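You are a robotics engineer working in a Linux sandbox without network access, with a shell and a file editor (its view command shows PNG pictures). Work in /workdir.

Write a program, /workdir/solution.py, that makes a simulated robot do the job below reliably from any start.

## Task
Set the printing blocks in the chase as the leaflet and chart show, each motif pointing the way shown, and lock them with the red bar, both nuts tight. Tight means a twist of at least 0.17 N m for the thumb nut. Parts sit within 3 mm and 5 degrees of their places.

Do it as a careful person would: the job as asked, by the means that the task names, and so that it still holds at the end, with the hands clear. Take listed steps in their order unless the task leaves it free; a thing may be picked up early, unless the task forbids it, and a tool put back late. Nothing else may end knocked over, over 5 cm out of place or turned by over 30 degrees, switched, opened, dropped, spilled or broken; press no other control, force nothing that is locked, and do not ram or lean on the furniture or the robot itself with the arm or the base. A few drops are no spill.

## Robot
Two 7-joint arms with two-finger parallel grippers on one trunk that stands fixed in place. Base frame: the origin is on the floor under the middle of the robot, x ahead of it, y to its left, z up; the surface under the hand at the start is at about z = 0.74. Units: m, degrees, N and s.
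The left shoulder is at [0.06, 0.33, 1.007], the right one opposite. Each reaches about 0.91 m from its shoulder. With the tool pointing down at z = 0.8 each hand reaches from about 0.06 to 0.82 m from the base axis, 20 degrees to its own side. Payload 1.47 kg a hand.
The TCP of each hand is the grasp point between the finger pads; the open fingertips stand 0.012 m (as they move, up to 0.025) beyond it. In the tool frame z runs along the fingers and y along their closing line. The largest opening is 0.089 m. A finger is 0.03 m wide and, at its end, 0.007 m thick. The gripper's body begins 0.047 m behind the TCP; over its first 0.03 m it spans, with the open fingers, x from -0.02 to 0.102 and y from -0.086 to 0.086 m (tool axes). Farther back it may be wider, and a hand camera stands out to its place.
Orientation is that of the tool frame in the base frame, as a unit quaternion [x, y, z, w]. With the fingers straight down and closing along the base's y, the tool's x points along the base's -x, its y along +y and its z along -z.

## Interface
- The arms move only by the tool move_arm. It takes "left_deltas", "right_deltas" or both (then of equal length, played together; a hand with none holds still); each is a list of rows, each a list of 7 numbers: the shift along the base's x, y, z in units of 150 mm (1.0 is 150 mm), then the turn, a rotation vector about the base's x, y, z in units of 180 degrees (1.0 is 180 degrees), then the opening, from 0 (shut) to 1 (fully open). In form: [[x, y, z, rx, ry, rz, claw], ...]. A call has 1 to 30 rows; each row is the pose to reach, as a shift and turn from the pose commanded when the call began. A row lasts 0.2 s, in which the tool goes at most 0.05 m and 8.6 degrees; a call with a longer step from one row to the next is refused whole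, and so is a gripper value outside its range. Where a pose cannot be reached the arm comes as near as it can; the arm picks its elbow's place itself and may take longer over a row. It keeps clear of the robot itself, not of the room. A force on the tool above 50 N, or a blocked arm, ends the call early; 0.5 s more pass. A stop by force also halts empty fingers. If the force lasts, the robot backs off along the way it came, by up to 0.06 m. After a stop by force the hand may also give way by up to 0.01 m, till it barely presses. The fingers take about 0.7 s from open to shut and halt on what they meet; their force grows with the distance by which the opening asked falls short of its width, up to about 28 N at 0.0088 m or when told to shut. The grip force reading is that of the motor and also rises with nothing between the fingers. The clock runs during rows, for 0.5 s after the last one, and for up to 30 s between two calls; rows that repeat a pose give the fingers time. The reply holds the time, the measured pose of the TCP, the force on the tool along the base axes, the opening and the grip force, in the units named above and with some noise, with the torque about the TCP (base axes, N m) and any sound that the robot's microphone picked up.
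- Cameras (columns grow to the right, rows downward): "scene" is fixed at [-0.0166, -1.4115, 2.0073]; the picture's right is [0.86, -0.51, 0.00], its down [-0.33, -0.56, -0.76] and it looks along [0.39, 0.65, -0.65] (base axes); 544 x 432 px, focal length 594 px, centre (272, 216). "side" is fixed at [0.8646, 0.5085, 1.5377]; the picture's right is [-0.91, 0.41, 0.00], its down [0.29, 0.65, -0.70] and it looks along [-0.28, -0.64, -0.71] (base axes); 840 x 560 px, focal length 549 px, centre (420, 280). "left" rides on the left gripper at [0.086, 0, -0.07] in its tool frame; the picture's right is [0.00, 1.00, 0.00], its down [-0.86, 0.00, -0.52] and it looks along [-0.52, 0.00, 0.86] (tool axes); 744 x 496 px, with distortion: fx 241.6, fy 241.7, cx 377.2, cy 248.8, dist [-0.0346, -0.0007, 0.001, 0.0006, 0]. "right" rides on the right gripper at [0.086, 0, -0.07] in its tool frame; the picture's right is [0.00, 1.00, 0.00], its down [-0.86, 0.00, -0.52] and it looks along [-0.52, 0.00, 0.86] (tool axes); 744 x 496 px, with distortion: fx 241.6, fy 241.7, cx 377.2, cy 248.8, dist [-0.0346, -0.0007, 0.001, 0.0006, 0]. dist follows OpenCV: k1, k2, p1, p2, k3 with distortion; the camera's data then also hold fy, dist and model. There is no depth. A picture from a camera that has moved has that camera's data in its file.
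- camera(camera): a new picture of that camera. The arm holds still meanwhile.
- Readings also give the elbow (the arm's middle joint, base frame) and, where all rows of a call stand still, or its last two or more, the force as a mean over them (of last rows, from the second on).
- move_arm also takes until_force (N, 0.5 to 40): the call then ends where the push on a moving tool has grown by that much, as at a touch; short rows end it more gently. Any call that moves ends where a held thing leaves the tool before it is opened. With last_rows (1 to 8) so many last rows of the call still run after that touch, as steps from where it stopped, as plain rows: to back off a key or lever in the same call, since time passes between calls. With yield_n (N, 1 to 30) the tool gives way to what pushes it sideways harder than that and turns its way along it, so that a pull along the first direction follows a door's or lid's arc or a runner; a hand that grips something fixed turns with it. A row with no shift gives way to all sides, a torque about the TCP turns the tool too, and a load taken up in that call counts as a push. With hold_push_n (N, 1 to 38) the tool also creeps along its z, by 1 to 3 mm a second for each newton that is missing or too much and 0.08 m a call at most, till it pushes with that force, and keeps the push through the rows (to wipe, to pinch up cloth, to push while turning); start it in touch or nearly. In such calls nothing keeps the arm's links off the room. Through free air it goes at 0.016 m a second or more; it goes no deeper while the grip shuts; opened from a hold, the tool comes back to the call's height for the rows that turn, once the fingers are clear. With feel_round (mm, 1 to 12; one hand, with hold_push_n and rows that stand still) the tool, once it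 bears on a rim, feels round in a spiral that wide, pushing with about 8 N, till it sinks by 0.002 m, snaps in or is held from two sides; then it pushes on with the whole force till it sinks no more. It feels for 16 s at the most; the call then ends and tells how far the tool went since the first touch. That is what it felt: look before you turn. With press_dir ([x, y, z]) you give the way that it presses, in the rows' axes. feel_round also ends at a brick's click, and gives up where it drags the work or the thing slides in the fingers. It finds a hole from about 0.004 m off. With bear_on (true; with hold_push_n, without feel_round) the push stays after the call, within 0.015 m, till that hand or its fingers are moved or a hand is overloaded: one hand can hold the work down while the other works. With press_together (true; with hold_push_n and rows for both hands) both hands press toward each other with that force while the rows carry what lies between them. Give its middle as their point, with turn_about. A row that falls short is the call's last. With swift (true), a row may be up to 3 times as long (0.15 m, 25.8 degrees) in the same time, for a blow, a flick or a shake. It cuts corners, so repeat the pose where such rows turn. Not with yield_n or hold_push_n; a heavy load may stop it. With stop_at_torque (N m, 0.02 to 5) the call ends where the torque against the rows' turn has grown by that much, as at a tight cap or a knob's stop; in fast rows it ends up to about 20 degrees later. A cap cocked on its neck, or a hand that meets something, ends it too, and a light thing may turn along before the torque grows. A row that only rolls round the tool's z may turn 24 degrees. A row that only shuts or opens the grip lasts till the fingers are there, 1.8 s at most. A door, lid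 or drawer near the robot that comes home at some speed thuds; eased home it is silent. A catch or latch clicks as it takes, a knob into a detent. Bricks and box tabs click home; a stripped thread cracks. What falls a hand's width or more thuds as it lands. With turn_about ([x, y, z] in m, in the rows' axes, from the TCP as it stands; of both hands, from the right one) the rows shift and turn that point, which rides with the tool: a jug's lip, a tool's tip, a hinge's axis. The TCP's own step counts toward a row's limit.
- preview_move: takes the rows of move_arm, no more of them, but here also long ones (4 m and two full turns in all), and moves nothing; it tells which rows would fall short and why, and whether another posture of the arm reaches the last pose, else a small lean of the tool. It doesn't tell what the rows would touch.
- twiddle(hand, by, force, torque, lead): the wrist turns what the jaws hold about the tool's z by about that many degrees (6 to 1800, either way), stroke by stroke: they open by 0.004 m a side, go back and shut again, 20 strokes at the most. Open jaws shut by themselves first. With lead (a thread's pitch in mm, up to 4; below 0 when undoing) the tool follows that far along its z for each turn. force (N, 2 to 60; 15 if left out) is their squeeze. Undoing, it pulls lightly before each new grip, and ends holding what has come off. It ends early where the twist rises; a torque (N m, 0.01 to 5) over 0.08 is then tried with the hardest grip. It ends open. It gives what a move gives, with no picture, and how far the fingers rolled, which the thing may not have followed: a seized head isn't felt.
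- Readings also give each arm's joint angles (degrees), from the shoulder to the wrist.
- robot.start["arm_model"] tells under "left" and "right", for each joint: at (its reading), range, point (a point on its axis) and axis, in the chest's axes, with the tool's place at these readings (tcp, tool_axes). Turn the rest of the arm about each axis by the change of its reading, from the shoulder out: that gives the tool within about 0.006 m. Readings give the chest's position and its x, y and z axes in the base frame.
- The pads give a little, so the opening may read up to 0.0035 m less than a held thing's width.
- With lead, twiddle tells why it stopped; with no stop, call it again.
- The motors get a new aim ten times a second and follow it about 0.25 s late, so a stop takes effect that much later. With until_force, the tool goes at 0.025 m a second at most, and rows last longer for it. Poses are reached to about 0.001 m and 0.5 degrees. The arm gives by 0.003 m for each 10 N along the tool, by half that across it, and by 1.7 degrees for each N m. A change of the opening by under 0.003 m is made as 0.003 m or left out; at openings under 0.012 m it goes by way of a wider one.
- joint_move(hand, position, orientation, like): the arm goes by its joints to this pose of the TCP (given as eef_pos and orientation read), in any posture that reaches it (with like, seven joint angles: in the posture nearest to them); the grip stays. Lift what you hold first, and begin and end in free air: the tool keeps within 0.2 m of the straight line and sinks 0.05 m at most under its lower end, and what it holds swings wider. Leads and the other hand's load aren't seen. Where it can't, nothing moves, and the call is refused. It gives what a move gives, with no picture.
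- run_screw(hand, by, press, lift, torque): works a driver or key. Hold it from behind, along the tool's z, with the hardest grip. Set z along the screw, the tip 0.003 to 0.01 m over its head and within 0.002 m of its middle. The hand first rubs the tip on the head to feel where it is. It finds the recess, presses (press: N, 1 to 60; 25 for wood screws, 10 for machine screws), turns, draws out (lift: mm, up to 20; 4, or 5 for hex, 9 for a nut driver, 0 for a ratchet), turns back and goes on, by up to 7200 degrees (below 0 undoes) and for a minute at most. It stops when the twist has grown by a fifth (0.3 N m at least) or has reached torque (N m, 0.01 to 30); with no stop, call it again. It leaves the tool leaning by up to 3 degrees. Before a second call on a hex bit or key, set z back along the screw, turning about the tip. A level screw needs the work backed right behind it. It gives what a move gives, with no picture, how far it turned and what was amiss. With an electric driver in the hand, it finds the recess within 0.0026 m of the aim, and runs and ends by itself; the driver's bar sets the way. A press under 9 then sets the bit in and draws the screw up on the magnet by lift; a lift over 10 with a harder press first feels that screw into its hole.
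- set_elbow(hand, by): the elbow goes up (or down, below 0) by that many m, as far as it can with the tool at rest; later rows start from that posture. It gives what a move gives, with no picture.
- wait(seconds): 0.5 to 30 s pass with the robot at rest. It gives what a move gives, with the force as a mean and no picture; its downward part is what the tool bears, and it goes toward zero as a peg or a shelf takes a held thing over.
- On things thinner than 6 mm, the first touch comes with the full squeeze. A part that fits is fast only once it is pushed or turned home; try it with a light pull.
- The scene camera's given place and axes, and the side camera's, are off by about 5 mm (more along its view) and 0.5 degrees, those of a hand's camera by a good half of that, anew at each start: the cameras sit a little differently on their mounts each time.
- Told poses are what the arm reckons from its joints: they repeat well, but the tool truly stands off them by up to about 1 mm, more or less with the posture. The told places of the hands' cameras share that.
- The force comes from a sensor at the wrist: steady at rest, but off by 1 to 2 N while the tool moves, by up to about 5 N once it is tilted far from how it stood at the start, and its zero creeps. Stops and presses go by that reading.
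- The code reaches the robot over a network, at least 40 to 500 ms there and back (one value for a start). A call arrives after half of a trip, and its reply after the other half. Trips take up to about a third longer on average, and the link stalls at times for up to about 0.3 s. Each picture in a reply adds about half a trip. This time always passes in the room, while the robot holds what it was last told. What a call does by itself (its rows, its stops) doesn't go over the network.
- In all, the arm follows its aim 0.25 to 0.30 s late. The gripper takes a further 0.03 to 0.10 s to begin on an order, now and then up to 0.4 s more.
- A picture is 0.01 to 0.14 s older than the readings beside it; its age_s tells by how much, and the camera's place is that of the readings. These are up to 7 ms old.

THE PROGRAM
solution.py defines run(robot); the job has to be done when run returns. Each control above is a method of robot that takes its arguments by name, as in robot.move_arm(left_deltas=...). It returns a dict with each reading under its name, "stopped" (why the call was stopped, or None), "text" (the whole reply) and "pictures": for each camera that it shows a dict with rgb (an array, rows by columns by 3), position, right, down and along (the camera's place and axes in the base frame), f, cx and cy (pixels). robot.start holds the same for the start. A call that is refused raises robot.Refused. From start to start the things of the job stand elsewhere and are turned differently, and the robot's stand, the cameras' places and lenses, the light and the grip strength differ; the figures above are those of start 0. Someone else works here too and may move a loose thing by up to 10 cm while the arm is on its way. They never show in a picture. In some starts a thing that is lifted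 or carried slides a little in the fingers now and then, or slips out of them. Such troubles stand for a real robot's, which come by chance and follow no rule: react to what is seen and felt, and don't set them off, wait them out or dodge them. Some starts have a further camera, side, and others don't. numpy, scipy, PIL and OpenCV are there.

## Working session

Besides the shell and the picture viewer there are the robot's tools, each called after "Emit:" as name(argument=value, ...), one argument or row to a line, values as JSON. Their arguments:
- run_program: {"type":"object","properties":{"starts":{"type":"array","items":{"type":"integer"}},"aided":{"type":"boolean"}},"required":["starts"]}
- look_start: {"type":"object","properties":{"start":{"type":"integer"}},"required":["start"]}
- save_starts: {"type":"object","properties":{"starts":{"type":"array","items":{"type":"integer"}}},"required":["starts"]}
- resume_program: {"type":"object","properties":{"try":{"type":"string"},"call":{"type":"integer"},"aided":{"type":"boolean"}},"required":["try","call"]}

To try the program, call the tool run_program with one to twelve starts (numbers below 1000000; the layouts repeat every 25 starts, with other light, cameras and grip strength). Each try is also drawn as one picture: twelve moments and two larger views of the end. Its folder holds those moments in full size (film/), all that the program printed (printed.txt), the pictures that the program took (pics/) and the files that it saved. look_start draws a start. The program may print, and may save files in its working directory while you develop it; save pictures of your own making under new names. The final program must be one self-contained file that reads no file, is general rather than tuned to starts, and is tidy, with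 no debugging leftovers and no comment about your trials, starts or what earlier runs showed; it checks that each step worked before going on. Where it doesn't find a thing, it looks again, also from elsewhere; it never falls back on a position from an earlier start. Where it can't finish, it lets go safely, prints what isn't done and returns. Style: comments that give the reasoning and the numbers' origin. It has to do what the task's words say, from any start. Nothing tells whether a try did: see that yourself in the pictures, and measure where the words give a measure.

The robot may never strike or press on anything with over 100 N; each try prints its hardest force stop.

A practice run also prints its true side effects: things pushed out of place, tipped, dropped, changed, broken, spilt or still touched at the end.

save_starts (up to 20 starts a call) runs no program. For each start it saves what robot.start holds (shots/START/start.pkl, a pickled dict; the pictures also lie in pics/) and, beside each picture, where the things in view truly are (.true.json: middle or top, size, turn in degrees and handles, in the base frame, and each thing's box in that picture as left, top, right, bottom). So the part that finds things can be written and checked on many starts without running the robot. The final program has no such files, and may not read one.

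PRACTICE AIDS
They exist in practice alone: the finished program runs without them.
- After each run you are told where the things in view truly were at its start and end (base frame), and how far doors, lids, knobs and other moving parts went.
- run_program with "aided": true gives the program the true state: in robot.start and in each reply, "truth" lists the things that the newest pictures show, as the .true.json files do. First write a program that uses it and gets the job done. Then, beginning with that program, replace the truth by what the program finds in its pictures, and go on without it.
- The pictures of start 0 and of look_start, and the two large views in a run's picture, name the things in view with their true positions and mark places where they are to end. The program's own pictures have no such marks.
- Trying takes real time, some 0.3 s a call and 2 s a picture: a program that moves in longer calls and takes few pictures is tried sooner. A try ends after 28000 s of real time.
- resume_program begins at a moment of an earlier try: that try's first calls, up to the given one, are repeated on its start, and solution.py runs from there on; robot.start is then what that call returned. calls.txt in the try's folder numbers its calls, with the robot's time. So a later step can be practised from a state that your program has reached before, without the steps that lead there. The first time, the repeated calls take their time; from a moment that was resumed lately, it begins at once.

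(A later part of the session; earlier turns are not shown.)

```bash
cd /workdir && cat src/1_shapes.py
```

```text
"""Set a half-drop repeat of printing blocks in the chase and lock it with the bar and two nuts.

The hand cameras find the parts by their patterns and measure them by fitting edge models.
The job follows the leaflet: spacers, columns 1 to 4, bar, nuts. Each part is looked at just
before it is gripped, looked at again in the fingers over its place, put in by touch and
checked in a further picture. A part that can't go straight to its place (too far away, or
turned so that the wrist can't follow) is first set down at a better spot. After any mishap the
table is looked over again, and a part that has fallen is fetched back and stood upright.

Units are metres, degrees and newtons. A pose is a 4 x 4 matrix in the base frame.
"""
import contextlib
import copy
import functools
import itertools
from collections import Counter, namedtuple

import cv2
import numpy as np
from scipy import ndimage, optimize
from scipy.spatial import Delaunay
from scipy.spatial.transform import Rotation

MM = 0.001

# ---------------------------------------------------------------------------------------------
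# The kit. Sizes are measured in close-up pictures and by touch. Each part's frame has its
# origin under it; x is the way that a motif points, or the way to the chase's numbered head.
# ---------------------------------------------------------------------------------------------
TABLE = 0.74              # as the task gives it
PLATE = 8 * MM            # the chase's floor above the table
PITCH = 62 * MM           # from lane to lane; a lane is 0.8 mm wider than a block
RAILS = ((-128, -113.4), (-72.6, -51.4), (-10.6, 10.6), (51.4, 72.6), (113.4, 128))    # y, in mm
STUD_X, STUD_Y = -178 * MM, 85 * MM     # from the middle of the head wall's inner face
NUT_TRAVEL = 5.6 * MM     # a nut slips over the stud's plain tip and stops this far over the bar
BAR_THICK = 10 * MM
MOTIFS = ("flower", "leaf", "tulip")
LANE_PARTS = (*MOTIFS, "spacer")
KIT = {"flower": 4, "leaf": 4, "tulip": 4, "spacer": 2, "bar": 1, "nut": 2}

# A part that has fallen over counts as a kind of its own: what it can be, its size (mm) and how
# far its +x face has to be turned up for it to fall on the next face. That is 15 degrees or more
# past its balance, which lies at atan(size x / size z).
Toppled = namedtuple("Toppled", "kinds size tip")
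SIDE, BACK, RIM = "block on its side", "block on its back", "nut on its rim"
TOPPLED = {SIDE: Toppled(MOTIFS, (23, 40, 40), 55),
           BACK: Toppled(MOTIFS, (40, 40, 23), 75),
           "spacer on its edge": Toppled(("spacer",), (15, 40, 20), 55),
           "spacer on its end": Toppled(("spacer",), (15, 20, 40), 45),
           RIM: Toppled(("nut",), (12, 24, 24), 55)}

# The chart, from the head down: (motif, the way it points in degrees). Columns 2 and 4 begin
# with a half spacer and have their motifs upside down.
ODD_COLUMN = (("flower", 0), ("leaf", 0), ("tulip", 0))
EVEN_COLUMN = (("tulip", 180), ("flower", 0), ("leaf", 180))


def pose(x=0.0, y=0.0, z=0.0, yaw=0.0):
    T = np.eye(4)
    c, s = np.cos(np.radians(yaw)), np.sin(np.radians(yaw))
    T[:2, :2] = [[c, -s], [s, c]]
    T[:3, 3] = x, y, z
    return T


def small_move(d):
    """The pose of a shift d[:3] and a rotation vector d[3:] (radians)."""
    T = np.eye(4)
    T[:3, :3] = Rotation.from_rotvec(d[3:]).as_matrix()
    T[:3, 3] = d[:3]
    return T


def shifted(T, by):
    T = T.copy()
    T[:3, 3] += by
    return T


def raised(T, dz):
    return shifted(T, (0, 0, dz))


def inv(T):
    return np.linalg.inv(T)


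def transform(T, points):
    return np.asarray(points) @ T[:3, :3].T + T[:3, 3]


def yaw_of(T):
    return np.degrees(np.arctan2(T[1, 0], T[0, 0]))


def tilt_of(T):
    return np.degrees(np.arccos(np.clip(T[2, 2], -1, 1)))


def wrap(angle, period=360.0):
    return (angle + period / 2) % period - period / 2


def apart(A, B):
    """Distance between two poses as seen from above."""
    return np.hypot(*(A[:2, 3] - B[:2, 3]))


def turn_between(A, B):
    return np.degrees(Rotation.from_matrix(A[:3, :3].T @ B[:3, :3]).magnitude())


class Shape:
    """A part as solid boxes (for hiding and clearance) and as points on its visible edges.

    Each edge point has a direction and the normal of a face that has to look at the camera;
    with a second normal, that face has to look away, so that the edge is an outline.
    """

    def __init__(self, top, symmetry, spacing):
        self.top = top * MM             # height of the face that carries the pattern
        self.symmetry = symmetry        # the turn after which the part looks the same
        self.spacing = spacing          # of the edge points, in mm like all sizes that are given
        self.boxes = np.zeros((0, 2, 3))
        self.edges = np.zeros((0, 4, 3))

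    def box(self, x0, x1, y0, y1, z0, z1):
        self.boxes = np.vstack([self.boxes, np.array([[[x0, y0, z0], [x1, y1, z1]]]) * MM])

    def line(self, a, b, facing=(0, 0, 1), away=(0, 0, 0)):
        a, b = np.array(a, float), np.array(b, float)
        length = np.linalg.norm(b - a)
        steps = np.linspace(0, 1, max(int(length / self.spacing), 1) + 2)[1:-1]
        points = [((a + t * (b - a)) * MM, (b - a) / length, facing, away) for t in steps]
        self.edges = np.vstack([self.edges, points])

    def rim(self, x0, x1, y0, y1, z, slope=0, outline=False, skip=None):
        """A level rectangle; the face beside each edge slopes outward by `slope` degrees."""
        s, c = np.sin(np.radians(slope)), np.cos(np.radians(slope))
        sides = {"-x": ((x0, y0), (x0, y1), (-1, 0)), "+x": ((x1, y0), (x1, y1), (1, 0)),
                 "-y": ((x0, y0), (x1, y0), (0, -1)), "+y": ((x0, y1), (x1, y1), (0, 1))}
        for name, (a, b, (nx, ny)) in sides.items():
            if name != skip:
                self.line((*a, z), (*b, z), (nx * s, ny * s, c), (nx * outline, ny * outline, 0))

    def corners(self, half_x, half_y, height):
        """The upright edges of a box, where they are outlines."""
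        for x, y in itertools.product((-1, 1), repeat=2):
            for faces in itertools.permutations(((x, 0, 0), (0, y, 0))):
                self.line((x * half_x, y * half_y, 0), (x * half_x, y * half_y, height), *faces)

    def ring(self, x, y, z, radius, count, wall=False):
        """A level circle, seen from above or, on a wall, only from its own side."""
        for a in np.arange(count) * 2 * np.pi / count:
            out = np.array([np.cos(a), np.sin(a), 0])
            middle, along = (x, y, z) + radius * out, np.array([-out[1], out[0], 0]) * 0.1
            self.line(middle - along, middle + along, out if wall else (0, 0, 1))


def plain_box(size, symmetry):
    """A box with slightly rounded edges."""
    x, y, height = np.divide(size, (2, 2, 1))
    shape = Shape(top=height, symmetry=symmetry, spacing=2)
    shape.box(-x, x, -y, y, 0, height)
    shape.rim(0.35 - x, x - 0.35, 0.35 - y, y - 0.35, height - 0.2)
    shape.rim(0.2 - x, x - 0.2, 0.2 - y, y - 0.2, 0.4, slope=90)
    shape.corners(x, y, height)
    return shape


def make_shapes():
    """The models by kind, in millimetres. Edges are rounded, so they show a little inside."""
    block = Shape(top=22.3, symmetry=360, spacing=2)
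    block.box(-20, 20, -20, 20, 0, 23)
    block.rim(-19.6, 19.6, -19.6, 19.6, 21, outline=True)       # the white plate under the motif
    block.rim(-19.6, 19.6, -19.6, 19.6, 19.7, slope=82)
    for z in (10.5, 15.5):                                      # a stripe, if seen well
        block.rim(-20, 20, -20, 20, z, slope=110)
    block.rim(-20, 20, -20, 20, 0, slope=90)
    block.corners(20, 20, 18)
    flower = Shape(top=22.3, symmetry=90, spacing=2)
    flower.boxes, flower.edges = block.boxes, block.edges

    toppled = {kind: plain_box(size, 180 if size[0] < size[1] else 90)
               for kind, (_, size, _) in TOPPLED.items()}
    side = toppled[SIDE]                # its printed face looks along +x
    side.symmetry = 360
    side.edges[:, 0, 0] = np.minimum(side.edges[:, 0, 0], 10.2 * MM)        # the white plate
    for x in (0.6, 5.8):                                                    # the stripe
        side.line((x, -20, 40), (x, 20, 40))

    nut = Shape(top=12, symmetry=1, spacing=2)
    nut.box(-12, 12, -12, 12, 0, 12)
    nut.ring(0, 0, 12, 11.9, 40)
    nut.ring(0, 0, 12, 3.3, 12)
    nut.ring(0, 0, 3, 12, 40, wall=True)

    wheel = Shape(top=18, symmetry=180, spacing=2)      # a nut on its rim
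    for z in (-6, 6):
        wheel.ring(0, 0, z, 12, 40, wall=True)
    wheel.edges = wheel.edges[..., ::-1]                # its axis goes from z to x
    wheel.edges[:, 0, 2] += 12 * MM
    for y in (-12, 12):
        wheel.line((-6, y, 12), (6, y, 12))
    wheel.boxes, toppled[RIM] = toppled[RIM].boxes, wheel

    bar = Shape(top=10, symmetry=360, spacing=3)        # its origin lies between the two holes
    bar.box(-16, 36, -115, 115, 0, 10)
    bar.box(-6, 6, -30, 30, 10, 22)                     # the handle
    bar.rim(-16.1, 36.1, -115.1, 115.1, 9.8, skip="+x")
    bar.rim(-16.1, 36.1, -115.1, 115.1, 0, slope=90, skip="+x")
    for y0, y1 in ((-115, -50.6), (-11.4, 73.4)):
        bar.line((36.1, y0, 9.8), (36.1, y1, 9.8))
    for y in (93, -31):                                 # the teeth for lanes 1 and 3
        bar.box(36, 56, y - 19.6, y + 19.6, 0, 10)
        bar.rim(36.1, 56.1, y - 19.6, y + 19.6, 9.8, skip="-x")
    for y in (-85, 85):
        bar.ring(0, y, 9.8, 3.2, 12)

    chase = Shape(top=15, symmetry=360, spacing=5)
    chase.box(-198, 14, -128, 128, 0, 6.5)              # floor
    chase.box(0, 14, -128, 128, 0, 14.6)                # head wall
    chase.rim(-197.7, -141, -127.8, 127.8, 6.5, outline=True, skip="+x")
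    chase.rim(0, 13.8, -127.8, 127.8, 14.6, outline=True)
    for y0, y1 in RAILS:                                # with 2 mm chamfers
        chase.box(-140, 0, y0, y1, 0, 14)
        chase.rim(-138, -2, y0 + 2, y1 - 2, 15.7)
        chase.rim(-140, 0, y0, y1, 13.7, slope=45, skip="+x")
    for y in (-1, 1):
        chase.box(-181, -175, 85 * y - 3, 85 * y + 3, 0, 28)        # stud
        chase.box(-87, -63, 137 * y - 10, 137 * y + 10, 0, 9)       # screwed-down lug

    fingers = Shape(top=0, symmetry=360, spacing=1)     # wide open, in the tool's frame
    for y in (-1, 1):
        fingers.line((14.7, 46.4 * y, 12), (14.7, 50.5 * y, 12), (1, 0, 0))             # tip
        fingers.line((14.7, 52.1 * y, 2.5), (14.7, 52.1 * y, 10.5), (1, 0, 0))          # back
        fingers.line((-12, 44.4 * y, 11.6), (11, 44.4 * y, 11.6), (0, -y, 0))           # pad
        fingers.line((-14.3, 44.4 * y, -14), (-14.3, 44.4 * y, 8.5), (0, -y, 0))
    return {"flower": flower, "leaf": block, "tulip": block, "spacer": plain_box((20, 40, 15), 180),
            "nut": nut, "bar": bar, "chase": chase, "fingers": fingers, **toppled}


SHAPES = make_shapes()


class Thing:
    """A part as last seen; `score` is how well the picture matched."""

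    def __init__(self, kind, T, score=1.0):
        self.kind, self.T, self.score = kind, T, score
        self.shape = SHAPES[kind]

    @property
    def astray(self):
        """Whether it has fallen over or lies on anything but the bare table."""
        return self.kind in TOPPLED or self.T[2, 3] > TABLE + 4 * MM or tilt_of(self.T) > 5

    def corners(self, give=0.0):
        """The corners and middles of the part's main box, made smaller by `give` all round."""
        low, high = self.shape.boxes[0]
        steps = np.array(list(itertools.product((-1, 0, 1), repeat=3)))
        return transform(self.T, (low + high) / 2 + np.maximum((high - low) / 2 - give, 0) * steps)

    def distance(self, points):
        """How far the nearest of the points is from the part (0 if inside)."""
        local = transform(inv(self.T), points)[:, None]
        boxes = self.shape.boxes
        outside = np.maximum(np.maximum(boxes[:, 0] - local, local - boxes[:, 1]), 0)
        return np.linalg.norm(outside, axis=2).min()

    def hides(self, points, eye):
        """Which of the points have this part between them and the eye (slab test)."""
        back = inv(self.T)
        start = transform(back, points)[:, None]
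        ray = transform(back, eye) - start + 1e-9
        lo = (self.shape.boxes[:, 0] + 0.3 * MM - start) / ray
        hi = (self.shape.boxes[:, 1] - 0.3 * MM - start) / ray
        enter, leave = np.minimum(lo, hi).max(2), np.maximum(lo, hi).min(2)
        return ((enter < leave) & (enter > 0) & (enter < 1)).any(1)


def tip_reach(opening):
    """How far the fingertips stand beyond the TCP; felt on the table at several openings."""
    return np.interp(opening / MM, (0, 24, 40, 54, 72, 89), (24.5, 25, 24.2, 22.5, 18.5, 12)) * MM
```

```bash
cd /workdir && cat src/2_vision.py
```

```text
# ---------------------------------------------------------------------------------------------
# Seeing
# ---------------------------------------------------------------------------------------------
class View:
    """One picture of a hand camera. `mount` corrects the camera's told pose."""

    def __init__(self, picture, tool, opening, mount, table_colour=None):
        self.rgb = picture["rgb"].astype(np.float32)
        self.told = np.eye(4)
        self.told[:3] = np.transpose([picture[k] for k in ("right", "down", "along", "position")])
        self.focal = np.array([picture["f"], picture.get("fy", picture["f"])])
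        self.centre = np.array([picture["cx"], picture["cy"]])
        self.dist = picture.get("dist", np.zeros(5))
        self.tool, self.opening = tool, opening
        self.set_mount(mount)
        if table_colour is None:        # most of what a hand sees from above is table
            table_colour = np.median(self.rgb[self.clear > 0], axis=0)
        self.table_colour = table_colour

    def set_mount(self, mount):
        self.camera = self.told @ mount
        self.clear = self.mask_gripper()

    @property
    def eye(self):
        return self.camera[:3, 3]

    def project(self, points):
        """The pixels of points in the base frame, by OpenCV's lens model."""
        local = (points - self.eye) @ self.camera[:3, :3]
        x, y = np.moveaxis(local[..., :2] / np.maximum(local[..., 2:], MM), -1, 0)
        k1, k2, p1, p2, k3 = self.dist
        r2 = np.minimum(x * x + y * y, 5.0)         # the picture's corners lie at 4.7
        gain = 1 + r2 * (k1 + r2 * (k2 + r2 * k3))
        bent = (x * gain + 2 * p1 * x * y + p2 * (r2 + 2 * x * x),
                y * gain + p1 * (r2 + 2 * y * y) + 2 * p2 * x * y)
        return np.stack(bent, -1) * self.focal + self.centre

    def mask_gripper(self):
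        """1 where the picture shows the room, 0 on the hand's own fingers, links and body.

        The boxes (mm, in the tool's frame) are drawn round them as they appear in the picture.
        """
        def box(*ranges):
            return list(itertools.product(*ranges))

        half, tip = self.opening / 2 / MM, tip_reach(self.opening) / MM
        hulls = [box((-30, 29), (-45, 45), (-80, -46))]
        for side in (-1, 1):
            hulls += [box((-16, 16), (side * (half - 0.5), side * (half + 9)), (tip - 25, tip + 1.5)),
                      box((-16, 16), (side * (half - 0.5), side * (half + 14)), (tip - 55, tip - 15)),
                      box((-18, 20), (side * (half + 2), side * (half + 21)), (tip - 55, tip - 34))
                      + box((-18, 20), (side * 20, side * (half / 2 + 50)), (-80, -57))]
        clear = np.zeros(self.rgb.shape[:2], np.uint8)
        clear[3:-3, 3:-3] = 1
        for hull in hulls:
            corners = self.project(transform(self.tool, np.array(hull) * MM))
            cv2.fillConvexPoly(clear, cv2.convexHull(corners.astype(np.int32)), 0)
        return clear

    def sample(self, uv):
        return cv2.remap(self.rgb, uv.astype(np.float32), None, cv2.INTER_LINEAR)

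    def shows(self, uv):
        grid = uv.astype(np.float32).reshape(-1, uv.shape[-2], 2)
        return cv2.remap(self.clear, grid, None, cv2.INTER_NEAREST).reshape(uv.shape[:-1]) > 0

    def plan_view(self, T, size, step):
        """The x-y plane of T seen square on: size[0] rows along y, and size[1] columns along x.

        Colours are divided by the table's, which takes out the camera's cast and brightness.
        Also returns a weight for each point: 0 out of view, and highest close to the camera.
        """
        y, x = ((np.arange(count) - (count - 1) / 2) * step for count in size)
        colours, weight = np.empty((*size, 3), np.float32), np.empty(size, np.float32)
        for first in range(0, len(y), 32):      # in strips, as the whole table has two million points
            rows = slice(first, first + 32)
            points = T[:3, 3] + x[:, None] * T[:3, 0] + y[rows, None, None] * T[:3, 1]
            uv = self.project(points)
            colours[rows] = self.sample(uv) / self.table_colour
            weight[rows] = self.shows(uv) / ((points - self.eye) ** 2).sum(-1) ** 2
        return colours, weight

    def find_edges(self, thing, others, span):
        """For each visible edge point of the model, the picture's edge within `span` pixels.

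        Returns the model points, the edges' pixels and normals, and how many were looked for.
        """
        edges = thing.shape.edges
        points = transform(thing.T, edges[:, 0])
        along, facing, away = (edges[:, k] @ thing.T[:3, :3].T for k in (1, 2, 3))
        sight = self.eye - points
        sight /= np.linalg.norm(sight, axis=1, keepdims=True)
        uv = self.project(points)
        visible = ((sight * facing).sum(1) > 0.15) & ((sight * away).sum(1) <= 0) & self.shows(uv)
        for other in (thing, *others):
            visible[visible] = ~other.hides(points[visible], self.eye)
        if not visible.any():
            return np.zeros((0, 3)), np.zeros((0, 2)), np.zeros((0, 2)), 0
        uv = uv[visible]
        tangent = self.project(points[visible] + 0.1 * MM * along[visible]) - uv
        tangent /= np.linalg.norm(tangent, axis=1, keepdims=True) + 1e-12
        normal = tangent[:, ::-1] * (1, -1)

        # Colour profiles across the edge, in quarter pixels and three pixels wide against grain.
        offsets = np.arange(-span - 2, span + 2.01, 0.25)
        across = uv[:, None] + normal[:, None] * offsets[:, None]
        profile = sum(self.sample(across + k * tangent[:, None]) for k in (-1, 0, 1)) / 3
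        slope = ndimage.gaussian_filter1d(profile / self.table_colour, 2, axis=1, order=1)
        slope = 4 * np.linalg.norm(slope, axis=2)
        before, here, after = slope[:, :-2], slope[:, 1:-1], slope[:, 2:]
        offsets = offsets[1:-1]
        # An edge changes by over 6 % of the table's colour per pixel, which grain doesn't.
        # The nearest strong one is taken, and placed by a parabola through its peak.
        peaks = (here > before) & (here >= after) & (abs(offsets) <= span) & (here > 0.06)
        merit = peaks * np.sqrt(here) * np.exp(-0.5 * (offsets / (0.6 * span)) ** 2)
        row = np.flatnonzero(merit.max(1) > 0)
        best = merit.argmax(1)[row]
        a, b, c = before[row, best], here[row, best], after[row, best]
        shift = offsets[best] + 0.125 * (a - c) / (a - 2 * b + c)
        found = uv[row] + normal[row] * shift[:, None]
        return edges[visible, 0][row], found, normal[row], len(uv)


def adjust(views, thing, others, sigma, spans, apply):
    """Find the unknowns x that lay the thing's model on the pictures' edges.

    apply(x) moves the thing or the cameras; sigma is how far each unknown may be off before
    looking. The search narrows through `spans` (pixels). Returns the share of edges that agree
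    within a pixel; a model that shows fewer than 20 points can't score in full.
    """
    def misfit(x):
        apply(x * sigma)
        return np.concatenate([((view.project(transform(thing.T, p)) - uv) * normal).sum(1)
                               for view, (p, uv, normal, _) in zip(views, marks)])

    x = np.zeros(len(sigma))
    for span in spans:
        apply(x * sigma)
        marks = [view.find_edges(thing, others, span) for view in views]
        for _ in range(3):
            r = misfit(x)
            J = np.transpose([(misfit(x + 0.01 * e) - r) / 0.01 for e in np.eye(len(x))])
            weighted = J.T / (1 + (r / (0.3 * span)) ** 2)      # stray edges count little
            x -= np.linalg.solve(weighted @ J + np.eye(len(x)), weighted @ r + x)
    return (abs(misfit(x)) < 0.9).sum() / max(sum(mark[3] for mark in marks), 20)


def leeway(shift, turn):
    """Priors for a pose, from millimetres and degrees."""
    return np.concatenate([np.array(shift) * MM, np.radians(turn)])


ON_TABLE = leeway((5, 5, 0.5), (0, 0, 5))       # the arms are true to within about 1 mm
ASKEW = leeway((2, 2, 1), (3, 3, 3))
NARROW, WIDE = (4, 2.5, 1.5, 1.5), (6, 4, 2.5, 1.5, 1.5)    # spans; close up, a pixel is 0.5 mm


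def fit(views, thing, others=(), sigma=ON_TABLE, spans=NARROW):
    """The thing with its pose refined by its edges; its score is the share that agree."""
    fitted = Thing(thing.kind, thing.T)

    def apply(x):
        fitted.T = thing.T @ small_move(x)

    fitted.score = adjust(views, fitted, others, sigma, spans, apply)
    return fitted


def fit_close(view, thing, *arguments):
    """The best of three fits in one picture, begun nearer to the camera and farther off.

    Seen aslant, a part has parallel edges some 2 mm apart, and a fit can lock on the wrong one.
    """
    sight = (thing.T[:3, 3] - view.eye) * (1, 1, 0)
    starts = (shifted(thing.T, k * MM * sight / np.linalg.norm(sight)) for k in (0, 2.3, -2.3))
    return max((fit([view], Thing(thing.kind, T), *arguments) for T in starts), key=lambda seen: seen.score)


def fit_held(view, guess):
    """Where a held part is now. It can slide only in the plane of the pads, and mostly sinks.

    The fit is begun from several such slides. A slide along the line of sight hardly shows in
    one picture, so each millimetre sideways has to earn 0.04 of score.
    """
    view = copy.copy(view)
    view.clear = np.ones_like(view.clear)       # the mask of the fingers would hide too much
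    closing = abs((inv(guess.T) @ view.tool)[:3, 1])
    along = np.cross(view.tool[:3, 1], (0, 0, 1))
    sigma = leeway(2 - 1.5 * closing, 0.5 + 0.3 * closing)
    fits = [fit([view], Thing(guess.kind, shifted(guess.T, (aside * along - (0, 0, down)) * MM)), (), sigma)
            for aside in (0, -4, 4, -8, 8) for down in (0, 4, 8, 12, 16)]
    return max(fits, key=lambda held: held.score - 0.04 * abs((held.T - guess.T)[:3, 3] @ along) / MM)


def calibrate(views):
    """Find how the camera sits on its mount, which is told only to about 3 mm and 0.3 degrees.

    The open fingers are the one thing that stays put in these views, so their mean shows the
    fingers on a smooth ground. Returns the mount and the share of edges that agree.
    """
    blend, mount = copy.copy(views[0]), np.eye(4)
    blend.rgb = np.mean([view.rgb for view in views], axis=0)
    blend.clear = np.ones_like(blend.clear)

    def apply(x):
        mount[:] = small_move(x)
        blend.camera = blend.told @ mount

    score = adjust([blend], Thing("fingers", blend.tool), (), leeway((3, 3, 3), (0.2, 0.2, 0.2)),
                   (20, 14, 10, 6, 3, 2, 1.5, 1.5), apply)
    return mount, score


def draw_pattern(kind, step):
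    """What a part looks like square on, in the measure that `contrast` takes for it.

    The outlines (mm) are traced from close-up pictures. A motif is matched within its block's
    face; all else with a margin of table round it.
    """
    x, y, _ = SHAPES[kind].boxes[0, 1] / MM
    halves = {"chase": (215, 145), "bar": (66, 125), **dict.fromkeys(MOTIFS, (18.5, 18.5))}
    half_x, half_y = halves.get(kind, (x + 3, y + 3))
    fine = 4                # drawn this much larger, for smooth edges
    nx, ny = int(half_x * MM / step), int(half_y * MM / step)
    canvas = np.zeros(((2 * ny + 1) * fine, (2 * nx + 1) * fine), np.float32)

    def fill(points, value=1.0):
        pixels = np.array(points) * MM / step * fine + (np.array(canvas.shape[::-1]) - 1) / 2
        cv2.fillPoly(canvas, [np.round(pixels * 16).astype(np.int32)], value, shift=4)

    def rectangle(x0, x1, y0, y1, value=1.0):
        fill([(x0, y0), (x1, y0), (x1, y1), (x0, y1)], value)

    def oval(a, b, half_width, value=1.0):
        a, b, t = np.array(a), np.array(b), np.linspace(0, 2 * np.pi, 24)[:, None]
        across = (b - a)[::-1] * (1, -1) / np.linalg.norm(b - a)
        fill((a + b) / 2 + (b - a) / 2 * np.cos(t) + across * half_width * np.sin(t), value)

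    if kind == "flower":
        oval((-2.7, 0), (2.7, 0), 2.7)
        for a in np.arange(8) * np.pi / 4:
            out = np.array([np.cos(a), np.sin(a)])
            oval(5.5 * out, 17.8 * out, 3.4)
    elif kind == "leaf":
        rectangle(-18.5, 5, -1, 1)
        oval((3.5, 0), (18.5, 0), 3.8)
        for side in (-1, 1):
            oval((-3.5, 0), (7, 14.5 * side), 3.9)
            oval((-12.5, 0), (-1.3, 16.8 * side), 3.9)
    elif kind == "tulip":
        rectangle(-18, 0, -1, 1)
        for side in (-1, 1):
            fill(np.array([(18, 0), (10.5, 5.8), (17, 12), (3, 10.7), (-3, 5), (-3, 0)]) * (1, side))
            oval((-16, side), (-7, 15.3 * side), 2.8)
    elif kind == "nut":
        oval((-12.3, 0), (12.3, 0), 12.3)
        oval((-3.3, 0), (3.3, 0), 3.3, 0.0)
    elif kind == SIDE:
        rectangle(-x, 0.6, -y, y)
        rectangle(5.8, 8.3, -y, y)
    elif kind in (BACK, RIM):
        rectangle(-x, x, -y, y)
    elif kind.startswith("spacer"):
        rectangle(-x - 1, x + 1, -y - 1, y + 1)
        rectangle(1.4 - x, x - 1.4, 1.4 - y, y - 1.4, 0.0)
    elif kind == "bar":
        for (x0, y0, _), (x1, y1, _) in SHAPES["bar"].boxes / MM:
            rectangle(x0, x1, y0, y1)
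    else:
        rectangle(-198, 14, -128, 128, -1.0)
        for y0, y1 in RAILS:
            rectangle(-140, 0, y0, y1, 0.0)
    return cv2.resize(canvas, None, fx=1 / fine, fy=1 / fine, interpolation=cv2.INTER_AREA)


def contrast(kind, colours):
    """The measure in which a part stands out from what lies round it."""
    red, green, blue = np.moveaxis(colours, -1, 0)
    if kind in MOTIFS:                  # each ink is dark in some channel, the face in none
        return -np.minimum(np.minimum(red, green), blue)
    if kind in ("nut", RIM):            # brass
        return np.minimum(red, green) - blue
    if kind == "bar":                   # red, whether lit or in shadow
        return np.clip((red - green) / (red + 0.05), 0, 0.55)
    if kind == "chase":                 # the rails shine or don't, so only darkness counts
        return np.minimum((red + green + blue) / 3, 0.8)
    if kind in (SIDE, BACK):            # the hue of the wood, which no stripe has
        warm, yellow = np.log((red + 0.02) / (green + 0.02)), np.log((green + 0.02) / (blue + 0.02))
        return np.sqrt(green) * np.exp(-((warm - 0.23) / 0.17) ** 2 - ((yellow - 0.33) / 0.22) ** 2)
    # A spacer mirrors the room and has no colour of its own: only its sharp edges count.
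    slope = np.sqrt(sum(cv2.Sobel(channel, cv2.CV_32F, *way, scale=1 / 8) ** 2
                        for channel in (red, green, blue) for way in ((1, 0), (0, 1))) / 3)
    return np.tanh(cv2.morphologyEx(slope, cv2.MORPH_TOPHAT, np.ones((5, 5))) / 0.06)


# A motif's strokes are 2 mm wide; the large parts do with coarser pixels.
PATTERN_STEP = {kind: {"chase": 4, "bar": 2.5}.get(kind, 1.5) * MM for kind in (*KIT, *TOPPLED, "chase")}
PATTERNS = {kind: draw_pattern(kind, step) for kind, step in PATTERN_STEP.items()}


def matches(views, guess, radius, turn=180, least=0.4):
    """What looks like the guessed part within `radius` and `turn` of it, the best match first.

    The views are merged on the plane of the part's top, so whatever is higher or lower blurs.
    """
    kind, shape = guess.kind, guess.shape
    pattern, step = PATTERNS[kind], PATTERN_STEP[kind]
    margin = int(np.ceil(radius / step))
    size = np.array(pattern.shape[::-1]) + 2 * margin
    total, weights = 0, 1e-9
    for view in views:
        colours, weight = view.plan_view(guess.T @ pose(z=shape.top), [int(np.hypot(*size))] * 2, step)
        total, weights = total + weight * contrast(kind, colours), weights + weight
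    picture = (total / weights).astype(np.float32)
    # A faint chequer matches nothing, and keeps mere shadows and grain from scoring high.
    chequer = np.float32(0.1) * (np.indices(size[::-1]).sum(0) % 2).astype(np.float32)
    turn = min(turn, shape.symmetry / 2)
    found = []
    for yaw in np.linspace(-turn, turn, 2 * int(turn / 5) + 1):
        R = pose(yaw=yaw)[:2, :2]
        warp = np.column_stack([R, (len(picture) - 1) / 2 - R @ (size - 1) / 2])
        turned = cv2.warpAffine(picture, warp, tuple(map(int, size)),
                                flags=cv2.INTER_LINEAR | cv2.WARP_INVERSE_MAP)
        scores = cv2.matchTemplate(turned + chequer, pattern, cv2.TM_CCOEFF_NORMED)
        peaks = (scores > least) & (scores == cv2.dilate(scores, np.ones((15, 15))))
        for row, column in np.argwhere(peaks):
            shift = pose((column - margin) * step, (row - margin) * step)
            found.append(Thing(kind, guess.T @ pose(yaw=yaw) @ shift, scores[row, column]))
    return best_apart(found)


def likeness(views, thing):
    """How well the thing's pattern correlates with each view that shows it, at just its pose."""
    pattern, step, scores = PATTERNS[thing.kind], PATTERN_STEP[thing.kind], []
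    for view in views:
        colours, weight = view.plan_view(thing.T @ pose(z=thing.shape.top), pattern.shape, step)
        shown = weight > 0
        if shown.mean() > 0.75:
            a, b = contrast(thing.kind, colours)[shown], pattern[shown]
            a, b = a - a.mean(), b - b.mean()
            noise = 0.003 * len(a)      # as much as the chequer in `matches` adds
            scores.append(a @ b / np.sqrt((a @ a + noise) * (b @ b)))
    return scores


def fit_askew(views, guess, others):
    """The pose of a part that may lean, from two or more views: by its pattern, then its edges."""
    views = [view for view in views if likeness([view], guess)]
    top = pose(z=guess.shape.top)

    def moved(x):
        return Thing(guess.kind, guess.T @ top @ small_move(x * leeway((2, 2, 4), (10, 10, 4))) @ inv(top))

    def score(thing):
        return sum(likeness(views, thing)) / max(len(views), 2)

    best = optimize.minimize(lambda x: -score(moved(x)), np.zeros(6), method="Nelder-Mead",
                             options={"initial_simplex": np.eye(7, 6), "xatol": 0.1, "fatol": 0.003}).x
    fitted = fit(views, moved(best), others, ASKEW) if views else guess
    fitted.score *= score(fitted)
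    return fitted


def best_apart(things):
    """The things by falling score, without those within half a block of a better one."""
    kept = []
    for thing in sorted(things, key=lambda thing: -thing.score):
        if all(apart(thing.T, better.T) > 20 * MM for better in kept):
            kept.append(thing)
    return kept


def find_boards(views, beyond):
    """Points (x, y) of the foot of the leaflet and of the chart, which stand past x = `beyond`.

    Nothing else on the table is white over a width of 80 mm.
    """
    half, step = 0.7, 4 * MM
    size, feet = [round(2 * half / step) + 1] * 2, [(np.inf, 0.0)]
    for view in views:
        colours, weight = view.plan_view(pose(beyond + half, 0, TABLE), size, step)
        white = ndimage.binary_opening((colours.min(-1) > 1.25) & (weight > 0), np.ones((20, 1)))
        feet += [(beyond + white[row].argmax() * step, row * step - half)
                 for row in np.flatnonzero(white.any(1))]
    return np.array(feet)
```

```bash
cd /workdir && cat src/3_hand.py
```

```text
# ---------------------------------------------------------------------------------------------
# Moving
# ---------------------------------------------------------------------------------------------
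FULL_OPENING = 0.0888
CRUISE = TABLE + 0.09       # a held part then hangs 20 mm over the filled chase
SWING = TABLE + 0.13        # 0.05 m lower, the fingertips are still 20 mm over everything
STROKE = 160                # degrees that a nut is turned with one grip
HOVER = 45 * MM             # from here the camera has the part in the middle of its picture


class Mishap(Exception):
    """A step didn't come out as planned; the job goes on after a new look."""


def tool_pose(position, heading, lean=0.0):
    """The tool pointing down, its camera toward `heading` and its fingers leaning that way."""
    T = pose(*position)
    T[:3, :3] = Rotation.from_euler("ZYX", (heading, -lean, 180), degrees=True).as_matrix()
    return T


def at_least(T, height):
    return raised(T, max(height - T[2, 3], 0))


def path(start, end, step, yaw=None):
    """Poses from start to end that turn round z by `yaw`; a row may turn by 8.6 degrees."""
    yaw = wrap(yaw_of(end) - yaw_of(start)) if yaw is None else yaw
    rest = Rotation.from_matrix((pose(yaw=yaw) @ start)[:3, :3].T @ end[:3, :3]).as_rotvec()
    shift = end[:3, 3] - start[:3, 3]
    turn = np.hypot(yaw, np.degrees(np.linalg.norm(rest)))
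    count = int(max(np.linalg.norm(shift) / step, turn / 8) + 0.99)
    poses = []
    for t in np.arange(1, count + 1) / count:
        T = pose(yaw=t * yaw) @ start @ small_move((0, 0, 0, *(t * rest)))
        T[:3, 3] = start[:3, 3] + t * shift
        poses.append(T)
    return poses


class Hand:
    """One arm: its readings, its camera and its moves, given as poses of the tool."""

    def __init__(self, robot, name):
        self.robot, self.name = robot, name
        self.side = 1 if name == "left" else -1
        model = robot.start["arm_model"][name]
        self.shoulder = np.add(robot.start["chest position"], model["point"][0])
        self.mount, self.calibrated = np.eye(4), False
        self.table_colour = None
        self.parked = False
        self.read(robot.start)
        self.aim = self.T               # the commanded pose, from which rows are counted
        self.asked = self.opening

    def read(self, reply):
        self.T = pose(*reply[self.name + "_eef_pos"])
        self.T[:3, :3] = Rotation.from_quat(reply[self.name + "_orientation"]).as_matrix()
        self.opening = reply[self.name + "_opening"]
        self.joints = reply[self.name + "_joint angles"]

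    def command(self, control, **arguments):
        """Use a control that moves the tool by itself."""
        reply = control(hand=self.name, **arguments)
        self.read(reply)
        self.aim = self.T
        return reply

    def bearing(self, T):
        """The direction from the shoulder to a pose, as seen from above."""
        return np.degrees(np.arctan2(T[1, 3] - self.shoulder[1], T[0, 3] - self.shoulder[0]))

    def wrist_roll(self, T):
        """The last joint's angle, counted like a yaw: 0 with the camera away from the shoulder."""
        return wrap(yaw_of(T) - self.bearing(T))

    def strain(self, T):
        """0 for an easy pose, about 1 at a limit of the arm and infinite beyond it.

        By the arm model the wrist's centre lies 0.247 m behind the TCP and 0.076 m beside the
        tool's axis, and at most 0.649 m from the shoulder. The last joint turns 175 degrees
        each way, of which the elbow's swing can take 40. The wrist has to stay clear of the
        trunk, and leaning is easy only away from the shoulder.
        """
        wrist = T[:3, 3] - 0.247 * T[:3, 2] - self.shoulder
        along = wrist @ T[:3, 2]
        stretch = np.hypot(along, np.sqrt(wrist @ wrist - along ** 2) - 0.076)
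        roll = abs(self.wrist_roll(T))
        outward, sideways = (pose(yaw=-self.bearing(T)) @ T)[:2, 2]
        lean = np.hypot(min(outward, 0), sideways)
        if not 0.17 < stretch < 0.637 or roll > 135 or wrist[0] < 0.12 or lean > 0.75:
            return np.inf
        return (roll / 135) ** 4 + (lean / 0.6) ** 4 + max(stretch - 0.61, 0.25 - stretch, 0) / 0.03

    def drawn_in(self, T, radius=0.6):
        """The pose, moved toward the shoulder till it is no farther off than `radius`."""
        out = (T[:3, 3] - self.shoulder) * (1, 1, 0)
        return shifted(T, out * min(radius / np.linalg.norm(out) - 1, 0))

    def play(self, poses, trust=0.3, slack=6 * MM, **options):
        """Go through the poses. Returns why the arm stopped early or over `slack` off, or None.

        Joint friction leaves the tool about 0.5 mm off its aim at random. Going by the reading
        in the share `trust` takes out the error that a stop has put into the reckoned aim. What
        the fingers grip may pull the tool off its aim, so then the reading isn't trusted.
        """
        for first in range(0, len(poses), 20):          # 20 rows turn by under 180 degrees
            start, part = self.aim, poses[first:first + 20]
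            rows = np.array([[*(T[:3, 3] - start[:3, 3]) / 0.15,
                              *Rotation.from_matrix(T[:3, :3] @ start[:3, :3].T).as_rotvec() / np.pi,
                              min(self.asked / FULL_OPENING, 1.0)] for T in part])
            reply = self.robot.move_arm(**{self.name + "_deltas": rows.tolist()}, **options)
            self.read(reply)
            end = part[-1]
            error = self.T[:3, 3] - end[:3, 3]
            if reply["stopped"] or np.linalg.norm(error) > slack or turn_between(end, self.T) > 3:
                self.aim = self.T
                return reply["stopped"] or "the arm fell short"
            turn = Rotation.from_matrix(end[:3, :3].T @ self.T[:3, :3]).as_rotvec()
            self.aim = shifted(end @ small_move((0, 0, 0, *(trust * turn))), trust * error)
        return None

    def follow(self, poses, **options):
        """Go through poses in free air, where any stop is a mishap. The last is held for a row."""
        stopped = self.play(poses + poses[-1:] or [self.aim], **options)
        if stopped:
            raise Mishap(stopped)

    def move(self, by):
        self.follow(path(self.aim, shifted(self.aim, by), 0.02))

    def push(self, by):
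        """Creep by this shift or to a touch.

        The arm is 0.25 s late and gives about 0.2 mm for each newton, so rows of 1.5 mm end
        some 10 N over the force asked for.
        """
        self.play(path(self.aim, shifted(self.aim, by), 1.5 * MM), until_force=8)

    def descend(self, target, up=(0, 0, 1), beyond=0.0):
        """Come down on the target, and on by `beyond`, unless the tool touches something first.

        The last 28 mm, where a 23 mm block can be met, go slowly; 7 N is well over what the
        sensor is off by in motion. Returns how far short of the target the tool is, of which up
        to 2 mm are its giving way after a touch.
        """
        up = np.array(up)
        above, end = shifted(target, 28 * MM * up), shifted(target, -beyond * up)
        self.play(path(self.aim, above, 4 * MM) + path(above, end, 2.5 * MM), until_force=7)
        return (self.T - target)[:3, 3] @ up

    def lift(self, by=HOVER):
        """Rise into free air.

        A press leaves the commanded pose up to 7 mm deeper than the reading. That shows only
        once the tool is free, so here the reading is trusted in full.
        """
        self.follow(path(self.aim, raised(self.aim, by), 0.02), trust=1, slack=15 * MM)

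    def route(self, target):
        """The poses that lead to the target at a safe height.

        Turns are made near the robot, away from the leaflet and the limit of reach, and the
        way round that the last joint allows.
        """
        up, over = at_least(self.aim, CRUISE), at_least(target, CRUISE)
        a, b = (up, over) if turn_between(up, over) < 15 else map(self.drawn_in, (up, over))
        yaw = wrap(yaw_of(b) - yaw_of(a))
        roll = self.side * self.joints[6] + yaw - (self.bearing(b) - self.bearing(self.aim))
        yaw -= 360 * round((roll - self.wrist_roll(b)) / 360)
        return (path(self.aim, up, 0.02) + path(up, a, 0.04) + path(a, b, 0.04, yaw)
                + path(b, over, 0.04) + path(over, target, 0.02))

    def travel(self, target):
        self.parked = False
        self.follow(self.route(target))

    def swing(self, target):
        """Bring the empty hand to the target, with the elbow on top.

        In rows the elbow creeps round the arm till the first joint is at its end, so a long way
        goes by the joints. As that may stray and sink by 0.05 m, it is done high and drawn in.
        """
        if apart(self.aim, target) > 0.12 or turn_between(self.aim, target) > 45 or abs(self.joints[2]) > 30:
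            start, end = (self.drawn_in(at_least(T, SWING), 0.65) for T in (self.aim, target))
            if not np.allclose(start, self.aim):
                self.play(self.route(start))
            like = [-self.side * self.bearing(end), 0, 0, 110, 0, 70, self.side * self.wrist_roll(end)]
            try:
                self.command(self.robot.joint_move, position=end[:3, 3].tolist(), like=list(map(float, like)),
                             orientation=Rotation.from_matrix(end[:3, :3]).as_quat().tolist())
            except self.robot.Refused:
                pass                    # rows will have to do
        self.travel(target)

    def park(self):
        """Wait high up at the arm's own side, out of the other's way."""
        if not self.parked:
            self.swing(tool_pose((0.3, 0.55 * self.side, TABLE + 0.26), 40 * self.side))
            self.parked = True

    def rolled(self, angle):
        """The poses of a roll round the tool's z (clockwise from above), as fast as rows allow."""
        return [self.aim @ pose(yaw=a) for a in np.linspace(0, angle, int(abs(angle) / 23.5) + 2)[1:]]

    def stroke(self, start, torque):
        """Grip afresh at `start` and turn clockwise. Returns whether the twist reached `torque`."""
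        opening = self.asked
        self.follow(self.rolled(yaw_of(inv(self.aim) @ start)) + [start])
        self.set_opening(0.0)
        stopped = self.play(self.rolled(STROKE), trust=0, stop_at_torque=torque)
        self.set_opening(opening)
        return "torque" in (stopped or "")

    def set_opening(self, opening):
        self.asked = opening
        self.play([self.aim], trust=0)

    def look(self):
        picture = self.robot.camera(camera=self.name)["pictures"][self.name]
        view = View(picture, self.T, self.opening, self.mount, self.table_colour)
        self.table_colour = view.table_colour
        return view
```

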